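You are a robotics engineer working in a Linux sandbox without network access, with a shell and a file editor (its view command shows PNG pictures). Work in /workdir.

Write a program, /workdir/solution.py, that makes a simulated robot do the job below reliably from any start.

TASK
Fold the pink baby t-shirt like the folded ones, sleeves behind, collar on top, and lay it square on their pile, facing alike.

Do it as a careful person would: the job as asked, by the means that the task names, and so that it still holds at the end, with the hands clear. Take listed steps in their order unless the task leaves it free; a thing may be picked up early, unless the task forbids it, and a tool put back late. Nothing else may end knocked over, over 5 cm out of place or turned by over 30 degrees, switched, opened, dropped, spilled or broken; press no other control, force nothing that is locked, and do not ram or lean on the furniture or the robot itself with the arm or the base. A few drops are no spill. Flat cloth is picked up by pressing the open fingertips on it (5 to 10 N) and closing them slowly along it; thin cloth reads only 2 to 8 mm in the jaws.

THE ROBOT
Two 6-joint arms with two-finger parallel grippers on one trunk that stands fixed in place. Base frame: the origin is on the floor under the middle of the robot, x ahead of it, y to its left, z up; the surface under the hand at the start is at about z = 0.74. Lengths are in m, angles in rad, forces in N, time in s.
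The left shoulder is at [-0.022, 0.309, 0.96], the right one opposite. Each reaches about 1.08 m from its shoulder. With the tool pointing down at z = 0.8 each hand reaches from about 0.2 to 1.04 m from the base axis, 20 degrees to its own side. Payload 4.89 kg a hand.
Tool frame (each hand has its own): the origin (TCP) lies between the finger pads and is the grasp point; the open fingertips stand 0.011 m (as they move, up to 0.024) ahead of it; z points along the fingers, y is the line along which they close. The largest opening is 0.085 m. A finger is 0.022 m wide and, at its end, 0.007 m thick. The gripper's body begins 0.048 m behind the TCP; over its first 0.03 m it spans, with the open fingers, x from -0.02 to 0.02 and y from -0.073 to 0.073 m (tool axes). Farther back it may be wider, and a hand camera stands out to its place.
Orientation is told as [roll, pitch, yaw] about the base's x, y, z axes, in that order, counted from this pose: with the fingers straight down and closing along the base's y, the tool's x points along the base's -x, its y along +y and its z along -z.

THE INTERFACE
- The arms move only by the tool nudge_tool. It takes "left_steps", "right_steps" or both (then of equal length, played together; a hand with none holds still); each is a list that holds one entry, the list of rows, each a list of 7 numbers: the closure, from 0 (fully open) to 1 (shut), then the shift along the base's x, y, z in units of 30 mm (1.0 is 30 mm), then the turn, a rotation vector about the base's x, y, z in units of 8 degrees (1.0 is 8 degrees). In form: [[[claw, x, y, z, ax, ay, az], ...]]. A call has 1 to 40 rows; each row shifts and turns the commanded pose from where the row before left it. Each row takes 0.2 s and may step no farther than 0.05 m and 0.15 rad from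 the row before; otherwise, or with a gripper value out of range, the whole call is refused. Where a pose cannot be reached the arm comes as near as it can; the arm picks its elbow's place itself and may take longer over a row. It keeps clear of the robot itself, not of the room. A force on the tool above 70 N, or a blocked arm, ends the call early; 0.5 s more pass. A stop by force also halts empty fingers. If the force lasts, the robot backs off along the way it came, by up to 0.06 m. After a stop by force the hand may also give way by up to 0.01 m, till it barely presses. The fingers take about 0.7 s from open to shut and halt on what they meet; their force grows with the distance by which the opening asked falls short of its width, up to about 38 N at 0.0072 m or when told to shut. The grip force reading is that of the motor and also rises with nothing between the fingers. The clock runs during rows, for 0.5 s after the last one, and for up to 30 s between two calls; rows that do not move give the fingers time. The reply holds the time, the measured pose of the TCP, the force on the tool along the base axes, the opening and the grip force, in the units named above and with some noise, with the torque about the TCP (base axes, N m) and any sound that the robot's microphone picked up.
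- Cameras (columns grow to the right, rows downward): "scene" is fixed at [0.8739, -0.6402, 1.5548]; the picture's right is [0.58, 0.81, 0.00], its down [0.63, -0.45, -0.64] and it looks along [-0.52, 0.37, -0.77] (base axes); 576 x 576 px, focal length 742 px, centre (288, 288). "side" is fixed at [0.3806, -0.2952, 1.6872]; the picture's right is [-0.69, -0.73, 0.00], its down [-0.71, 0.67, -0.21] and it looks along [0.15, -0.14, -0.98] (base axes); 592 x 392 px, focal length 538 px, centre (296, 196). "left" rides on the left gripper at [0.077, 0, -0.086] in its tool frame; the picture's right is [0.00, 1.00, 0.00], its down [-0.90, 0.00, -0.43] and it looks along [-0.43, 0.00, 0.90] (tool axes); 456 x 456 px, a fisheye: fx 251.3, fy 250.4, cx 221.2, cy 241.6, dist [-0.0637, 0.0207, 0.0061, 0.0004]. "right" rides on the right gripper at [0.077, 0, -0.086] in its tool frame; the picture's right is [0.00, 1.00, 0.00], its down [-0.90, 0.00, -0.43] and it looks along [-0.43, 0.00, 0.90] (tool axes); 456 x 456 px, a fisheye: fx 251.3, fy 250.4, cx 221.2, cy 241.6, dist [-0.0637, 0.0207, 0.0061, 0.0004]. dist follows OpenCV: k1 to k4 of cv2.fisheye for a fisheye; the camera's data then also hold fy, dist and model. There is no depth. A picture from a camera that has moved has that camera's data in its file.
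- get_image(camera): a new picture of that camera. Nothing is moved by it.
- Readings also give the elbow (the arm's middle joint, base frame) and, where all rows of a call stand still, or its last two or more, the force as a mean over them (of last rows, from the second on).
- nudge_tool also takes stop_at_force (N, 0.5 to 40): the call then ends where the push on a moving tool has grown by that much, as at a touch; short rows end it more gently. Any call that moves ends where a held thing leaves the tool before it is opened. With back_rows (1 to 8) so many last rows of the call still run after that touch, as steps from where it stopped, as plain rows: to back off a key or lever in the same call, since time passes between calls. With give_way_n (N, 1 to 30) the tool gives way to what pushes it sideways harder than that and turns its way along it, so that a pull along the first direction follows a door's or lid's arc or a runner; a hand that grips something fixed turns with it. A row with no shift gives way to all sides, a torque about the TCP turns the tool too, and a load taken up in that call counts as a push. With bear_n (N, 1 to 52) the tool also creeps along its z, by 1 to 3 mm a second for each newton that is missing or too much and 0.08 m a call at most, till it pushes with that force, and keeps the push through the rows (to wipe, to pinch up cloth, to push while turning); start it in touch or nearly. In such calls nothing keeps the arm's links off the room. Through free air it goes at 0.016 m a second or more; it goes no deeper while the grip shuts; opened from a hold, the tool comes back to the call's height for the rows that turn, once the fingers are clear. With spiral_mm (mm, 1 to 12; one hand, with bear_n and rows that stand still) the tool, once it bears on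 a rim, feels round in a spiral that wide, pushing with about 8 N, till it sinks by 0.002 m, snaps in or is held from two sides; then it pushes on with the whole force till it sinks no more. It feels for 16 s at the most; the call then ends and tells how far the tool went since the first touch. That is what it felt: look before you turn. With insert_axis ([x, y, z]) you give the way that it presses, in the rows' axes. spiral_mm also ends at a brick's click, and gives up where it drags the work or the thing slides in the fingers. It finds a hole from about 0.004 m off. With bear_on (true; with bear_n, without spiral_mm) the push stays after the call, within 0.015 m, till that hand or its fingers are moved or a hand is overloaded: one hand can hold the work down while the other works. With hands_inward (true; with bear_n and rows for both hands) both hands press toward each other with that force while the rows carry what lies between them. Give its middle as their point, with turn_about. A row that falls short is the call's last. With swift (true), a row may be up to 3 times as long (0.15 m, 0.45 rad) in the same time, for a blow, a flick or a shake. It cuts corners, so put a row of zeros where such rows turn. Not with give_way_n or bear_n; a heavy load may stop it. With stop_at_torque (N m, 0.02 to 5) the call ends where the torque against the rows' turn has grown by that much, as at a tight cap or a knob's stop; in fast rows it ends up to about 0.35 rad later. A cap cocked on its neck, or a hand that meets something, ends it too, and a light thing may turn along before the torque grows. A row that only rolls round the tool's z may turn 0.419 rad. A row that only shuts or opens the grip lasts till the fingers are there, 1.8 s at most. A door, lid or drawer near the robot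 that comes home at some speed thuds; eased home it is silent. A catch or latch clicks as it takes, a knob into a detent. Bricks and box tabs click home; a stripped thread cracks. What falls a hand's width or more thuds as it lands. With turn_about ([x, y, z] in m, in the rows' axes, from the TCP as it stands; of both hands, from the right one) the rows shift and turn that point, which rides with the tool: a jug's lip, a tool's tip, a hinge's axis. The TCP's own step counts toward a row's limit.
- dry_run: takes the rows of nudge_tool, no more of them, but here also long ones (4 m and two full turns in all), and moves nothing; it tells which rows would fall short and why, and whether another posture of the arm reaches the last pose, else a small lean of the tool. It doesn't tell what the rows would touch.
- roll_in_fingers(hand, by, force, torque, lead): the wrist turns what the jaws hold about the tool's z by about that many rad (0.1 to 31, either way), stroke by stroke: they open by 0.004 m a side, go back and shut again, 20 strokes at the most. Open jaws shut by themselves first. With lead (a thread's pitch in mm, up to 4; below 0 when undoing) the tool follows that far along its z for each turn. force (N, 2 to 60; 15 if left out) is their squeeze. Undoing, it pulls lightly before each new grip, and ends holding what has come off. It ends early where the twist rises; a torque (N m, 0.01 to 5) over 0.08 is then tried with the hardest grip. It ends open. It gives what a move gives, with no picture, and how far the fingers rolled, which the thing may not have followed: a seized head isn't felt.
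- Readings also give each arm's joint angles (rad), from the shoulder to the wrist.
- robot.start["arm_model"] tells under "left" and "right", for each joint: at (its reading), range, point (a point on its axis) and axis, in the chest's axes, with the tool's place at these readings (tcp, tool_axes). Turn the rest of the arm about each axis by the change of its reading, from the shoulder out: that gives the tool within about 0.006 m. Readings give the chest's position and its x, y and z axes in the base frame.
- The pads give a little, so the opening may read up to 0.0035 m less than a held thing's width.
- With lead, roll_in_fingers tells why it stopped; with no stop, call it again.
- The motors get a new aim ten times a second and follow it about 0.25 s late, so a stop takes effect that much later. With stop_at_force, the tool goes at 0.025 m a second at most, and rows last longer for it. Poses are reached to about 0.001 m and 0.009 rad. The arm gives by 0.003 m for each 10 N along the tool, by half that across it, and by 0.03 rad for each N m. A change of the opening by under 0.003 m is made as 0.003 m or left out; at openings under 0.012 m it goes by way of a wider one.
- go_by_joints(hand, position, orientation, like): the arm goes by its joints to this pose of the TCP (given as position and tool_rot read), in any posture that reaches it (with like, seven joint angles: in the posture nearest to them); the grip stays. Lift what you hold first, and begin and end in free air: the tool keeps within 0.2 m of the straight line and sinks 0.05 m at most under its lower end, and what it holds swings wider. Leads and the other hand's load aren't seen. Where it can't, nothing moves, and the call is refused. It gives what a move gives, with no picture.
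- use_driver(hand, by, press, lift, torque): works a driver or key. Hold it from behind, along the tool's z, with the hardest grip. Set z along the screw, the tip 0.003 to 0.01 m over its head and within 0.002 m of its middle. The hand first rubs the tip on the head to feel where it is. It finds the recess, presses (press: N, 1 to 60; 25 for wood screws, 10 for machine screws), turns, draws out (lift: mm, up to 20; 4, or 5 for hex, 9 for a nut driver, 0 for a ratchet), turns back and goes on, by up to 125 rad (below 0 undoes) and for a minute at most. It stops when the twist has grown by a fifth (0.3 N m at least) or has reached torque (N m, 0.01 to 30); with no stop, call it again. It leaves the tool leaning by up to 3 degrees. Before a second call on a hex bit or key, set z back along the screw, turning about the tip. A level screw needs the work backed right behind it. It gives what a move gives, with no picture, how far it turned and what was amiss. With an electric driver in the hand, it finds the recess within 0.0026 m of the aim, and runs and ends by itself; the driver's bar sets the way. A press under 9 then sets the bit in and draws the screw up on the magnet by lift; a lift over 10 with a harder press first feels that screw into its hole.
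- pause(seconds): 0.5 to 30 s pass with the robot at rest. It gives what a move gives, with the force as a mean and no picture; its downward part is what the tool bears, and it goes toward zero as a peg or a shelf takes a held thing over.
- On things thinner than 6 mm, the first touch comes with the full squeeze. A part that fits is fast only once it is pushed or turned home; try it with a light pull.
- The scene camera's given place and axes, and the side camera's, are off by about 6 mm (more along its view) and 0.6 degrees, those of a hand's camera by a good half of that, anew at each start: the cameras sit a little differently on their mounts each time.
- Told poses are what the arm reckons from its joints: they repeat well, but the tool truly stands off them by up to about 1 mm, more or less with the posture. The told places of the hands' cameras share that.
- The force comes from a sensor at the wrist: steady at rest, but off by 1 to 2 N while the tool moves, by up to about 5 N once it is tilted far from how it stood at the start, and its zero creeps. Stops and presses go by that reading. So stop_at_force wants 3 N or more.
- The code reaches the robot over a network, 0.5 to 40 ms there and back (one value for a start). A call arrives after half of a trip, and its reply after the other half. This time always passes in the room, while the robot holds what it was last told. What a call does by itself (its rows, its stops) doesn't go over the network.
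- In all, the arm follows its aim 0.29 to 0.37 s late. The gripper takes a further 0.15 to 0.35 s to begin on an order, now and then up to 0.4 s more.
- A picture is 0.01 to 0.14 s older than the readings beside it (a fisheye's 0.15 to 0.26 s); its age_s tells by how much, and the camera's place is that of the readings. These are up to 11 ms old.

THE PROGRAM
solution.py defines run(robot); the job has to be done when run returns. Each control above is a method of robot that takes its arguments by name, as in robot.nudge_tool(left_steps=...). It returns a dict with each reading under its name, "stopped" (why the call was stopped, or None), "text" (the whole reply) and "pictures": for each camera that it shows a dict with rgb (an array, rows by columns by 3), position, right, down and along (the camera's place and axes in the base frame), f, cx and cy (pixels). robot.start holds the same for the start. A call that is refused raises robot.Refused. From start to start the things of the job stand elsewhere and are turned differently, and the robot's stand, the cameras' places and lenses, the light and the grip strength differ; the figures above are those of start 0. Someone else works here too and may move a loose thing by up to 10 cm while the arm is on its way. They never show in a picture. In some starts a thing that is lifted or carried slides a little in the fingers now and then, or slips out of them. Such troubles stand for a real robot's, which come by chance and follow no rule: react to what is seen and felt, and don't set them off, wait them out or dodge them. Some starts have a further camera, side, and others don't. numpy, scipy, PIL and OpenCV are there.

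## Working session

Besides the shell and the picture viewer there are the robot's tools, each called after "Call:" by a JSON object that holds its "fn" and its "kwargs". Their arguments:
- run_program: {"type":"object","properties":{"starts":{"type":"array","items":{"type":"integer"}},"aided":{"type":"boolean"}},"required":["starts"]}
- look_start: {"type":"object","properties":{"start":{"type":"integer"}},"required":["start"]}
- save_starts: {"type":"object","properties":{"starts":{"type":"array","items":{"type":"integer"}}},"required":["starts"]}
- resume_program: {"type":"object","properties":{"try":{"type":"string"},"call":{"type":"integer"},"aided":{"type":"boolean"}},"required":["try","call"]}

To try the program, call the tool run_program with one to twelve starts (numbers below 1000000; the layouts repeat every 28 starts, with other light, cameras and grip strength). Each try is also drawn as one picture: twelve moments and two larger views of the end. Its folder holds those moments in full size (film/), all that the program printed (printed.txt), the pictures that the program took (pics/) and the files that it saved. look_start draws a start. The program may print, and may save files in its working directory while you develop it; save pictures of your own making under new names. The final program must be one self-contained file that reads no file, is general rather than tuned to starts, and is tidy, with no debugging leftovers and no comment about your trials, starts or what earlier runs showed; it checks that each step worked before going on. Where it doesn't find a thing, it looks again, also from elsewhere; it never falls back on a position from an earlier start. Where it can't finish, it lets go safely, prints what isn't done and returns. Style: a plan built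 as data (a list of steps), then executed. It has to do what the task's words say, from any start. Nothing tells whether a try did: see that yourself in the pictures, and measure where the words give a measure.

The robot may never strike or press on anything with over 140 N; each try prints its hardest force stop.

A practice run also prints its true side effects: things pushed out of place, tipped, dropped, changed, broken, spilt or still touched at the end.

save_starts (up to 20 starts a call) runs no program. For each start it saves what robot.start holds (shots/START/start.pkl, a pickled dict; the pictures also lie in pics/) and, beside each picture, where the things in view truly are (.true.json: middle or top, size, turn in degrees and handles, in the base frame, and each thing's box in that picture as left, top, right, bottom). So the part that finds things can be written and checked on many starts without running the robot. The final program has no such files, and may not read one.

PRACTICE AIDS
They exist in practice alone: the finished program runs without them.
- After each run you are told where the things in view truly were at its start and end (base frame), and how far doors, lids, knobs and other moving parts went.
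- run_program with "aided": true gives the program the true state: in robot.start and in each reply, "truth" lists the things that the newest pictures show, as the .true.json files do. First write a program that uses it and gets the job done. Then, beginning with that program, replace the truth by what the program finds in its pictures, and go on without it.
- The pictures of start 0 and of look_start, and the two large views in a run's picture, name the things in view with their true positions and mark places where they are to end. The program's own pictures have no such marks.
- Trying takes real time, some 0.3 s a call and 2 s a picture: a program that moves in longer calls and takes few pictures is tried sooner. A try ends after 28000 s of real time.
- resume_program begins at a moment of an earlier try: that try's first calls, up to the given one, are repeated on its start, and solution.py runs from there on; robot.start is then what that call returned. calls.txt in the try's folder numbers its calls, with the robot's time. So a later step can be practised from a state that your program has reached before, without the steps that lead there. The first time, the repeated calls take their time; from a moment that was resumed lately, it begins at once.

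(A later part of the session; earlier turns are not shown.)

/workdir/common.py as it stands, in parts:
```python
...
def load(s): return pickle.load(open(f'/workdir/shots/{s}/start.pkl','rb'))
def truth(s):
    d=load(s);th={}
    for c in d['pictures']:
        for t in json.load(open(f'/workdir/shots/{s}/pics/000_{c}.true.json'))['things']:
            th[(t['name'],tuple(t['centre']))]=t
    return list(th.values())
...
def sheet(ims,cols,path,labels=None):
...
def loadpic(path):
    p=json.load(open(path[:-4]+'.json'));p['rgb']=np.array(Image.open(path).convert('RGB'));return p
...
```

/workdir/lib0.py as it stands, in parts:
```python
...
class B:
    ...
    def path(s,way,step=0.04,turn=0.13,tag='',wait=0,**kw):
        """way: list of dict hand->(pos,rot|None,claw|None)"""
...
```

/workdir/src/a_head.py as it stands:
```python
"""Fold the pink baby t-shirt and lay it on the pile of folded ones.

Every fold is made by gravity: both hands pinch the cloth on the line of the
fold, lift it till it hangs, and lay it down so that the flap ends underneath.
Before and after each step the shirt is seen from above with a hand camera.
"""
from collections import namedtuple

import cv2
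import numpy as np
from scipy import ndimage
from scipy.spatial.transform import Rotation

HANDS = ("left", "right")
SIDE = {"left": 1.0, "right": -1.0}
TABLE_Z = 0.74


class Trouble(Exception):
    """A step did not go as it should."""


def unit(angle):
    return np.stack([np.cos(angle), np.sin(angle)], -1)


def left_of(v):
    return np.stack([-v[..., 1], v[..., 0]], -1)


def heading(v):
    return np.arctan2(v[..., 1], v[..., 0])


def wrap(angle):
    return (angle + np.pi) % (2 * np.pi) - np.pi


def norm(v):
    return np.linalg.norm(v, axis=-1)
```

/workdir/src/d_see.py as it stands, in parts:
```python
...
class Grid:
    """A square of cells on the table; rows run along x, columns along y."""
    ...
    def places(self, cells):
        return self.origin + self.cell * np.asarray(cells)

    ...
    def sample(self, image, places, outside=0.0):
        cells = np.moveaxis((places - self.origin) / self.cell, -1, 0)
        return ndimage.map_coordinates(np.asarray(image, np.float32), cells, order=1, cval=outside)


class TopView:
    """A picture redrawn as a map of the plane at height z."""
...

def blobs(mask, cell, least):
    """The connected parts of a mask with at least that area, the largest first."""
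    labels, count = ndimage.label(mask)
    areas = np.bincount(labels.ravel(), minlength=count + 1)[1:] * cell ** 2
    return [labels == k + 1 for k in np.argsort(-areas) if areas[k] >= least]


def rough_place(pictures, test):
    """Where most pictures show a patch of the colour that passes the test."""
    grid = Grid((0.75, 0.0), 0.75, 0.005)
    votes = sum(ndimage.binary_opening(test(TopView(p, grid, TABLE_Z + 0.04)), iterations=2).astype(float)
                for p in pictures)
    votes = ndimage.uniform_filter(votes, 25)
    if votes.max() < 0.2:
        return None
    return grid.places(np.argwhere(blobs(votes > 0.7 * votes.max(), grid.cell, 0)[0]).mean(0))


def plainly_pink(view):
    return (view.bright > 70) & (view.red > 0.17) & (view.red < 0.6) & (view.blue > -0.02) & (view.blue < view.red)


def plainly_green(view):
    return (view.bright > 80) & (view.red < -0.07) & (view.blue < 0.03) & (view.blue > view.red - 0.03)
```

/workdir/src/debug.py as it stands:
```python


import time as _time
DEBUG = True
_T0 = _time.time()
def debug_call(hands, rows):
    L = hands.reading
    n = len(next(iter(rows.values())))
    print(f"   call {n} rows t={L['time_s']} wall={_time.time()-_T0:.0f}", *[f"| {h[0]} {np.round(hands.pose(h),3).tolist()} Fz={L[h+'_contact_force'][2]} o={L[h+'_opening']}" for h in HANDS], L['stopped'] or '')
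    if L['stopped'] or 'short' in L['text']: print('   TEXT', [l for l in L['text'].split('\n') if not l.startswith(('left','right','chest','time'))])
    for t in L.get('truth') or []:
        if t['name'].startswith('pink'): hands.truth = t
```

```bash
cd /workdir && cat > src/e_shape.py <<'E'


# ------------------------------------------------------------------- shapes
# A frame lies on a garment: s runs from its lower edge toward the collar, n to the left of that.


class Frame(namedtuple("Frame", "origin angle")):
    def at(self, s, n=0.0):
        ahead = unit(np.asarray(self.angle))
        return self.origin + np.asarray(s)[..., None] * ahead + np.asarray(n)[..., None] * left_of(ahead)


def outline(*halves):
    """Points just outside and inside the edges of a shape, as rows of s, n and distance.

    Each half is a list of lines; the first lies left of the middle, the last right of it.
    """
    rows = []
    for side, half in ((1.0, halves[0]), (-1.0, halves[-1])):
        for line in half:
            line = np.array(line) * [1.0, side]
            for a, b in zip(line[:-1], line[1:]):
                count = int(np.ceil(norm(b - a) / 0.008))
                edge = a + (b - a) * (np.arange(count)[:, None] + 0.5) / count
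                outward = side * left_of(b - a) / norm(b - a)
                rows += [np.column_stack([edge + d * outward, np.full(count, d)]) for d in (-0.003, 0.003)]
    return np.vstack(rows)


HALF_WIDTH, LENGTH = 0.1315, 0.343
NECK = [(0.327, 0.075), (LENGTH, 0.050), (0.332, 0.030), (0.328, 0.0)]
OPEN_SIDE = [[(0, 0), (0, HALF_WIDTH), (0.16, HALF_WIDTH)], [(0.308, 0.115)] + NECK]
FOLDED_SIDE = [[(0, 0), (0, 0.078), (0.30, 0.075)] + NECK]
CUFF = outline([[(0, 0), (0, 0.040), (0.012, 0.040)]])
HEM = outline([[(0, 0), (0, HALF_WIDTH), (0.08, HALF_WIDTH)]])
FLAT = outline(OPEN_SIDE)
ONE_SIDE_OPEN = {1.0: outline(OPEN_SIDE, FOLDED_SIDE), -1.0: outline(FOLDED_SIDE, OPEN_SIDE)}
STRIP = outline(FOLDED_SIDE)
PACKET = outline([[(0, 0), (0, 0.058), (0.018, 0.078), (0.150, 0.078), (0.172, 0.045), (0.157, 0.020), (0.155, 0)]])

Fit = namedtuple("Fit", "frame misfit")


class Silhouette:
    """The outline of a thing on a grid."""

    def __init__(self, mask, grid):
        self.grid = grid
        self.mask = ndimage.binary_fill_holes(mask)
        gap = ndimage.distance_transform_edt(~self.mask) - ndimage.distance_transform_edt(self.mask)
        self.field = ndimage.gaussian_filter(gap - 0.5 * np.sign(gap), 1.0) * grid.cell
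        self.area = self.mask.sum() * grid.cell ** 2
        self.centre = grid.places(np.argwhere(self.mask).mean(0))
        contours = cv2.findContours(self.mask.astype(np.uint8), cv2.RETR_EXTERNAL, cv2.CHAIN_APPROX_NONE)[0]
        self.rim = grid.places(max(contours, key=len)[::2, 0, ::-1])

    def distance(self, places):
        """How far these places lie outside; negative inside."""
        return self.grid.sample(self.field, places, outside=0.1)

    def reach(self, place, direction):
        """How far it is from a place inside to the edge."""
        steps = np.arange(0.0, 0.4, 0.001)
        return steps[np.argmax(self.distance(place + steps[:, None] * direction) > 0)]

    def fits(self, shape, count=4):
        """The best ways to lay a shape on this outline, each at another place."""
        def errors(x):
            return self.distance(Frame(x[..., None, :2], x[..., 2:]).at(shape[:, 0], shape[:, 1])) - shape[:, 2]

        base = np.abs(shape[shape[:, 0] < 0.004, 1]).max()
        span = int(0.3 * base / self.grid.cell)
        chords = np.roll(self.rim, -span, 0) - np.roll(self.rim, span, 0)
        guesses = np.column_stack([self.rim, heading(left_of(chords))])
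        costs = np.minimum(np.abs(errors(guesses)), 0.03).mean(-1)
        found = []
        while len(found) < count and np.isfinite(costs).any():
            guess = guesses[np.argmin(costs)]
            costs[norm(self.rim - guess[:2]) < base] = np.inf
            x = least_squares(errors, guess, loss="soft_l1", f_scale=0.003, x_scale=[1, 1, 5], diff_step=1e-4,
                              max_nfev=20).x
            found.append(Fit(Frame(x[:2], wrap(x[2])), np.percentile(np.abs(errors(x)), 95)))
        return sorted(found, key=lambda fit: fit.misfit)
E
python - <<'E'
import re
s=open('/workdir/src/a_head.py').read()
s=s.replace("from scipy.spatial.transform","from scipy.optimize import least_squares\nfrom scipy.spatial.transform")
open('/workdir/src/a_head.py','w').write(s)
s=open('/workdir/src/d_see.py').read()
s=s[:s.index('def blobs')]+'''def blobs(mask, cell, least):
    """The connected parts of a mask with at least that area, the largest first."""
    labels, count = ndimage.label(mask)
    areas = np.bincount(labels.ravel(), minlength=count + 1)[1:] * cell ** 2
    return [labels == k + 1 for k in np.argsort(-areas) if areas[k] >= least]


def plainly_pink(view):
    return (view.bright > 70) & (view.red > 0.17) & (view.red < 0.6) & (view.blue > -0.02) & (view.blue < view.red)


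def plainly_green(view):
    return (view.bright > 80) & (view.red < -0.05) & (view.blue < 0.03) & (view.blue > view.red - 0.03)


def plainly_wood(view):
    return (view.bright > 70) & (view.red > 0.0) & (view.red < 0.3) & (view.blue < -0.08) & (view.blue > -0.45)


def rough_place(pictures, test):
    """Where most pictures show a patch of the colour that passes the test."""
    grid = Grid((0.75, 0.0), 0.75, 0.005)
    votes = sum(ndimage.binary_opening(test(TopView(p, grid, TABLE_Z + 0.04)), iterations=2).astype(float)
                for p in pictures)
    votes = ndimage.uniform_filter(votes, 25)
    if votes.max() < 0.2:
        return None
    return grid.places(np.argwhere(blobs(votes > 0.7 * votes.max(), grid.cell, 0)[0]).mean(0))


def typical(image, mask):
    return np.median(image[mask]) if mask.any() else np.nan


def pink_cells(view):
    """The cells whose colour is nearer to the shirt's than to the table's."""
    tint = view.red + view.blue
    pink, wood = plainly_pink(view), plainly_wood(view)
    return ((tint > 0.5 * typical(tint, pink) + 0.5 * typical(tint, wood)) & (view.red < 0.7)
            & (view.red > 0.5 * typical(view.red, pink)) & (view.bright > 0.4 * typical(view.bright, pink)))


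def green_cells(view):
    """The cells whose colour is nearer to that of the pile's top than to the table's."""
    tint = view.blue - view.red
    green, wood = plainly_green(view), plainly_wood(view)
    return ((tint > 0.6 * typical(tint, green) + 0.4 * typical(tint, wood)) & (view.red < 0.08)
            & (view.bright > 0.5 * typical(view.bright, green)))


def table_cells(view):
    wood = plainly_wood(view)
    return ((np.hypot(view.red - typical(view.red, wood), view.blue - typical(view.blue, wood)) < 0.13)
            & (view.bright > 0.55 * typical(view.bright, wood)))
'''
open('/workdir/src/d_see.py','w').write(s)
E
cat > mk.sh <<'E'
#!/bin/bash
cd /workdir && cat src/[a-z]_*.py src/debug.py > base.py
E
chmod +x mk.sh && ./mk.sh
cat > tmp/v4.py <<'E'
import sys,glob,time
sys.path.insert(0,'/workdir')
from common import *
from base import *
def sil(p,c,z=0.745,test=pink_cells):
    G=Grid(c,0.3,0.0015);v=TopView(p,G,z)
    return v,Silhouette(blobs(ndimage.binary_opening(test(v),iterations=2),G.cell,0.005)[0],G)
def draw(v,S,items,crop=0):
    im=np.clip(v.rgb,0,255).astype('u1').copy()
    def px(q): return tuple(int(x) for x in np.round((q-S.grid.origin)/S.grid.cell)[::-1])
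    for q in S.rim: im[px(q)[::-1]]=(0,0,0)
    for sh,f in items:
        P=f.frame.at(sh[:,0],sh[:,1])
        for q in P[sh[:,2]>0]: cv2.circle(im,px(q),1,(0,0,255),-1)
    im=im[::-1,::-1]
    return im[crop:im.shape[0]-crop,crop:im.shape[0]-crop]
if __name__=='__main__':
  ims=[];lab=[]
  shapes=dict(cuff=CUFF,hem=HEM,flat=FLAT,oL=ONE_SIDE_OPEN[1],oR=ONE_SIDE_OPEN[-1],strip=STRIP)
  for f,k in [('006_start9/pics/022_right','hem'),('007_start9/pics/037_right','flat'),('009_start9/pics/050_right','oR'),('010_start9/pics/062_right','strip')]+[(f'012_start{s}/pics/007_right','cuff') for s in (0,7,21,12)]:
    p=loadpic('runs/'+f+'.png');c=rough_place([p],plainly_pink);t=time.time()
    v,S=sil(p,c)
    F={n:S.fits(sh) for n,sh in shapes.items()}
    print(f,round(S.area,4),{n:round(x[0].misfit*1000,1) for n,x in F.items()},[round(x.misfit*1000,1) for x in F['cuff']],round(time.time()-t,2))
    ims.append(draw(v,S,[(shapes[k],x) for x in F[k][:2 if k=='cuff' else 1]]))
  sheet(ims,4,'tmp/a.png')
E
python tmp/v4.py
```

```text
006_start9/pics/022_right 0.0607 {'cuff': np.float64(3.5), 'hem': np.float64(6.5), 'flat': np.float64(56.2), 'oL': np.float64(57.2), 'oR': np.float64(43.7), 'strip': np.float64(59.4)} [np.float64(3.5), np.float64(3.8), np.float64(5.7), np.float64(8.0)] 0.26
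007_start9/pics/037_right 0.0923 {'cuff': np.float64(3.3), 'hem': np.float64(3.7), 'flat': np.float64(4.6), 'oL': np.float64(54.1), 'oR': np.float64(52.8), 'strip': np.float64(107.6)} [np.float64(3.3), np.float64(4.1), np.float64(4.2), np.float64(5.3)] 0.23
009_start9/pics/050_right 0.0762 {'cuff': np.float64(3.2), 'hem': np.float64(16.0), 'flat': np.float64(26.4), 'oL': np.float64(27.1), 'oR': np.float64(7.0), 'strip': np.float64(58.2)} [np.float64(3.2), np.float64(3.7), np.float64(4.5), np.float64(6.5)] 0.23
010_start9/pics/062_right 0.0586 {'cuff': np.float64(3.0), 'hem': np.float64(46.8), 'flat': np.float64(46.6), 'oL': np.float64(28.6), 'oR': np.float64(25.6), 'strip': np.float64(12.0)} [np.float64(3.0), np.float64(3.3), np.float64(4.2), np.float64(4.5)] 0.22
012_start0/pics/007_right 0.0265 {'cuff': np.float64(1.5), 'hem': np.float64(37.4), 'flat': np.float64(122.1), 'oL': np.float64(102.3), 'oR': np.float64(102.7), 'strip': np.float64(80.3)} [np.float64(1.5), np.float64(2.1), np.float64(3.6), np.float64(5.9)] 0.2
012_start7/pics/007_right 0.028 {'cuff': np.float64(1.6), 'hem': np.float64(35.7), 'flat': np.float64(118.6), 'oL': np.float64(98.6), 'oR': np.float64(101.8), 'strip': np.float64(76.9)} [np.float64(1.6), np.float64(2.1), np.float64(4.4), np.float64(6.4)] 0.22
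012_start21/pics/007_right 0.027 {'cuff': np.float64(1.2), 'hem': np.float64(38.3), 'flat': np.float64(118.8), 'oL': np.float64(101.8), 'oR': np.float64(102.2), 'strip': np.float64(79.1)} [np.float64(1.2), np.float64(1.9), np.float64(3.7), np.float64(5.7)] 0.22
012_start12/pics/007_right 0.0272 {'cuff': np.float64(1.4), 'hem': np.float64(37.5), 'flat': np.float64(118.0), 'oL': np.float64(101.2), 'oR': np.float64(101.0), 'strip': np.float64(78.5)} [np.float64(1.4), np.float64(2.3), np.float64(5.7), np.float64(6.7)] 0.21
```

View /workdir/tmp/a.png

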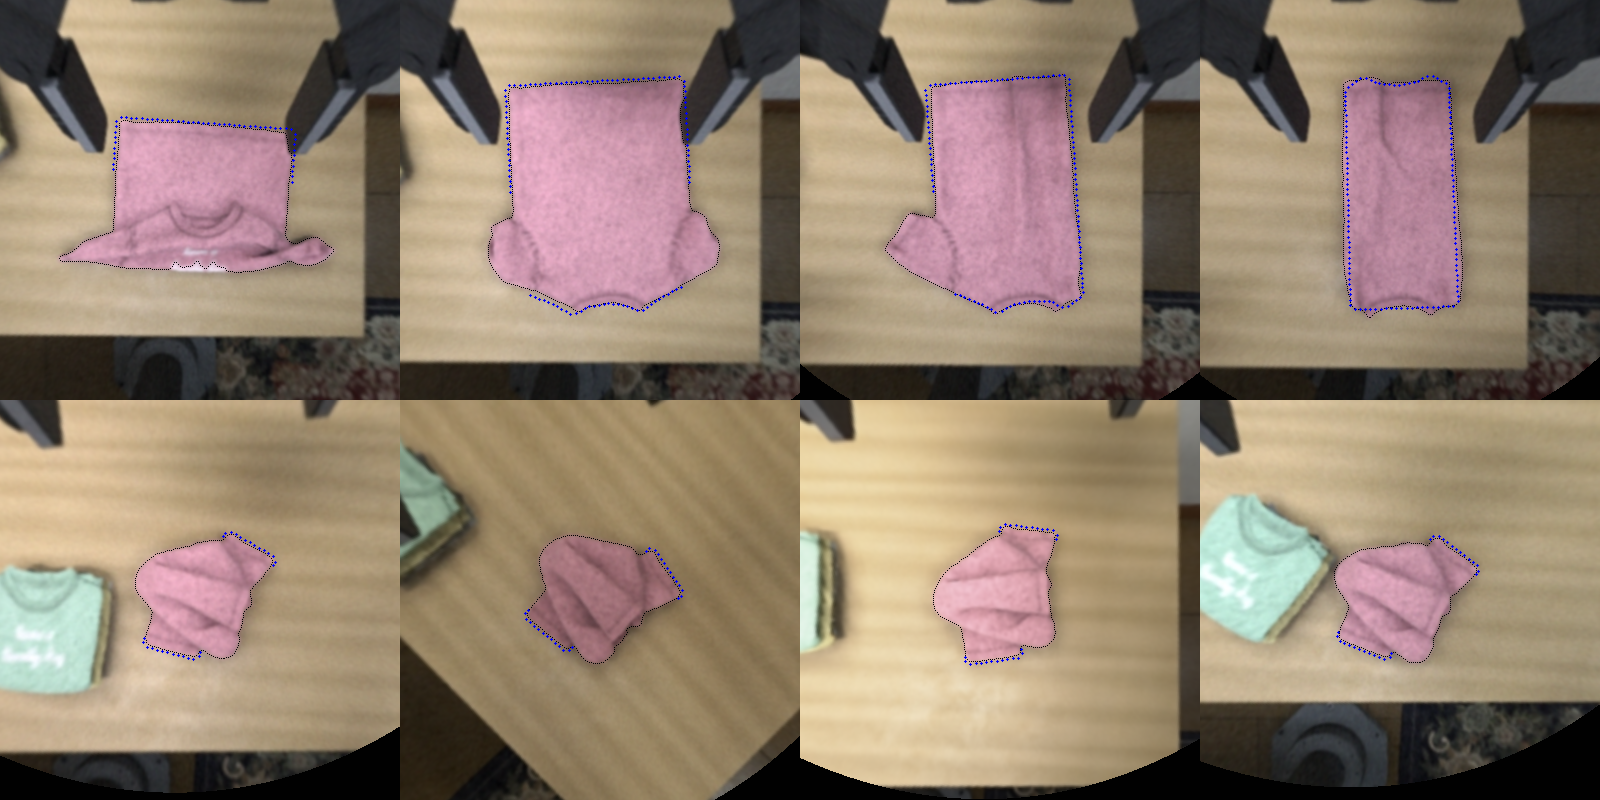

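```bash
cd /workdir && cat > tmp/v5.py <<'E'
import sys,glob,time
sys.path.insert(0,'/workdir');sys.path.insert(0,'/workdir/tmp')
from common import *
from base import *
from v4 import sil,draw
ims=[];acc=[]
def top_height(pics,c):
    G=Grid(c,0.05,0.0015);zs=np.arange(TABLE_Z,TABLE_Z+0.14,0.003);sc=[]
    for z in zs:
        a,b=[TopView(p,G,z).bright for p in pics]
        a,b=[x-ndimage.gaussian_filter(x,6) for x in (a,b)]
        sc.append(np.corrcoef(a.ravel(),b.ravel())[0,1])
    return zs[np.argmax(sc)],max(sc)
for s in [0,1,4,6,7,10,11,12,14,18,21,22]:
    f=[x for x in sorted(glob.glob(f'runs/012_start{s}/pics/*.png')) if '/000_' not in x]
    T=[t for t in truth(s) if 'folded' in t['name']]
    t=max(T,key=lambda t:t['centre'][2]) if T else dict(centre=[.914,.274,.79],yaw=-135)
    P=[loadpic(x) for x in f[:2]]
    c=rough_place(list(load(s)['pictures'].values()),plainly_green)
    z,q=top_height(P,c)
    out=[]
    for p in P:
        v,S=sil(p,c,z-0.006,green_cells);F=S.fits(PACKET)
        tf=Frame(np.array(t['centre'][:2]),np.radians(t['yaw']+90))
        d=F[0].frame.at(0.087)-tf.origin
        out+=['| ds %5.1f dn %5.1f da %5.1f mis %4.1f %4.1f'%(1000*d@unit(tf.angle),1000*d@left_of(unit(tf.angle)),np.degrees(wrap(F[0].frame.angle-tf.angle)),1000*F[0].misfit,1000*F[1].misfit)]
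    print(s,round(z,3),round(q,2),*out)
    ims.append(draw(v,S,[(PACKET,F[0])],100))
    ss,nn=np.meshgrid(np.arange(-.11,.11,.001),np.arange(-.11,.11,.001),indexing='ij')
    acc.append(S.distance(tf.at(ss,nn))<0)
m=np.mean(acc,0)
print('n extent',[(round(s_,3),np.round(nn[0][np.where(m[int((s_+.11)*1000)]>.5)[0][[0,-1]]],3).tolist()) for s_ in (-.08,-.07,-.05,0,.04,.06,.07)])
print('s extent',[(round(n_,3),np.round(ss[:,0][np.where(m[:,int((n_+.11)*1000)]>.5)[0][[0,-1]]],3).tolist()) for n_ in (-.07,-.06,-.05,-.04,-.02,0,.02,.04,.05,.06,.07)])
ims.append(cv2.resize((m[::-1,::-1]*255).astype('u1'),(200,200)))
sheet(ims,7,'tmp/a.png')
E
python tmp/v5.py
```

```text
0 0.8 0.96 | ds  -1.6 dn  -0.7 da   0.2 mis  6.6  9.1 | ds  -1.8 dn  -2.2 da   0.2 mis  5.6  9.1
1 0.794 0.94 | ds   1.9 dn  -4.0 da   1.4 mis  6.6  8.6 | ds   3.2 dn  -3.5 da   0.9 mis  6.7  8.7
4 0.791 0.93 | ds   4.1 dn  -2.1 da   0.4 mis  7.5  9.0 | ds   5.4 dn  -5.6 da   0.6 mis  6.6  9.5
6 0.785 0.97 | ds  -0.2 dn  -3.7 da   0.9 mis  7.4  8.8 | ds  -0.7 dn  -4.5 da   0.4 mis  7.5  8.9
7 0.794 0.89 | ds   6.7 dn   3.6 da   0.1 mis  7.2  9.8 | ds   5.7 dn   3.4 da  -0.1 mis  7.1  8.8
10 0.791 0.96 | ds   4.4 dn  -6.3 da   1.0 mis  6.3  9.5 | ds   3.2 dn  -6.8 da   0.5 mis  7.1  8.5
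11 0.794 0.96 | ds  -4.1 dn  -5.1 da   1.1 mis  6.9  7.8 | ds  -4.0 dn  -6.7 da   0.3 mis  7.0  8.6
12 0.794 0.93 | ds   3.3 dn  -4.5 da   0.6 mis  6.5  7.8 | ds   2.2 dn  -3.7 da   0.3 mis  5.9  9.2
14 0.785 0.96 | ds   4.1 dn  -4.3 da   0.2 mis  6.8  7.8 | ds   3.4 dn  -4.6 da  -0.2 mis  6.2  9.1
18 0.785 0.93 | ds   5.7 dn  -6.0 da   1.0 mis  7.4  9.0 | ds   5.6 dn -10.3 da   0.8 mis  6.9  9.1
21 0.779 0.75 | ds   1.7 dn  -4.8 da   1.7 mis  7.6  9.6 | ds   0.8 dn  -5.8 da   1.2 mis  7.4  9.1
22 0.788 0.96 | ds   1.7 dn   0.1 da   0.8 mis  6.8  9.2 | ds   1.4 dn   0.5 da   0.1 mis  6.2  9.0
n extent [(-0.08, [-0.069, 0.054]), (-0.07, [-0.076, 0.062]), (-0.05, [-0.078, 0.068]), (0, [-0.084, 0.075]), (0.04, [-0.085, 0.076]), (0.06, [-0.08, 0.073]), (0.07, [-0.074, 0.066])]
s extent [(-0.07, [-0.078, 0.071]), (-0.06, [-0.083, 0.075]), (-0.05, [-0.085, 0.076]), (-0.04, [-0.086, 0.082]), (-0.02, [-0.087, 0.078]), (0, [-0.088, 0.076]), (0.02, [-0.086, 0.078]), (0.04, [-0.084, 0.083]), (0.05, [-0.083, 0.08]), (0.06, [-0.076, 0.073]), (0.07, [-0.043, 0.067])]
```

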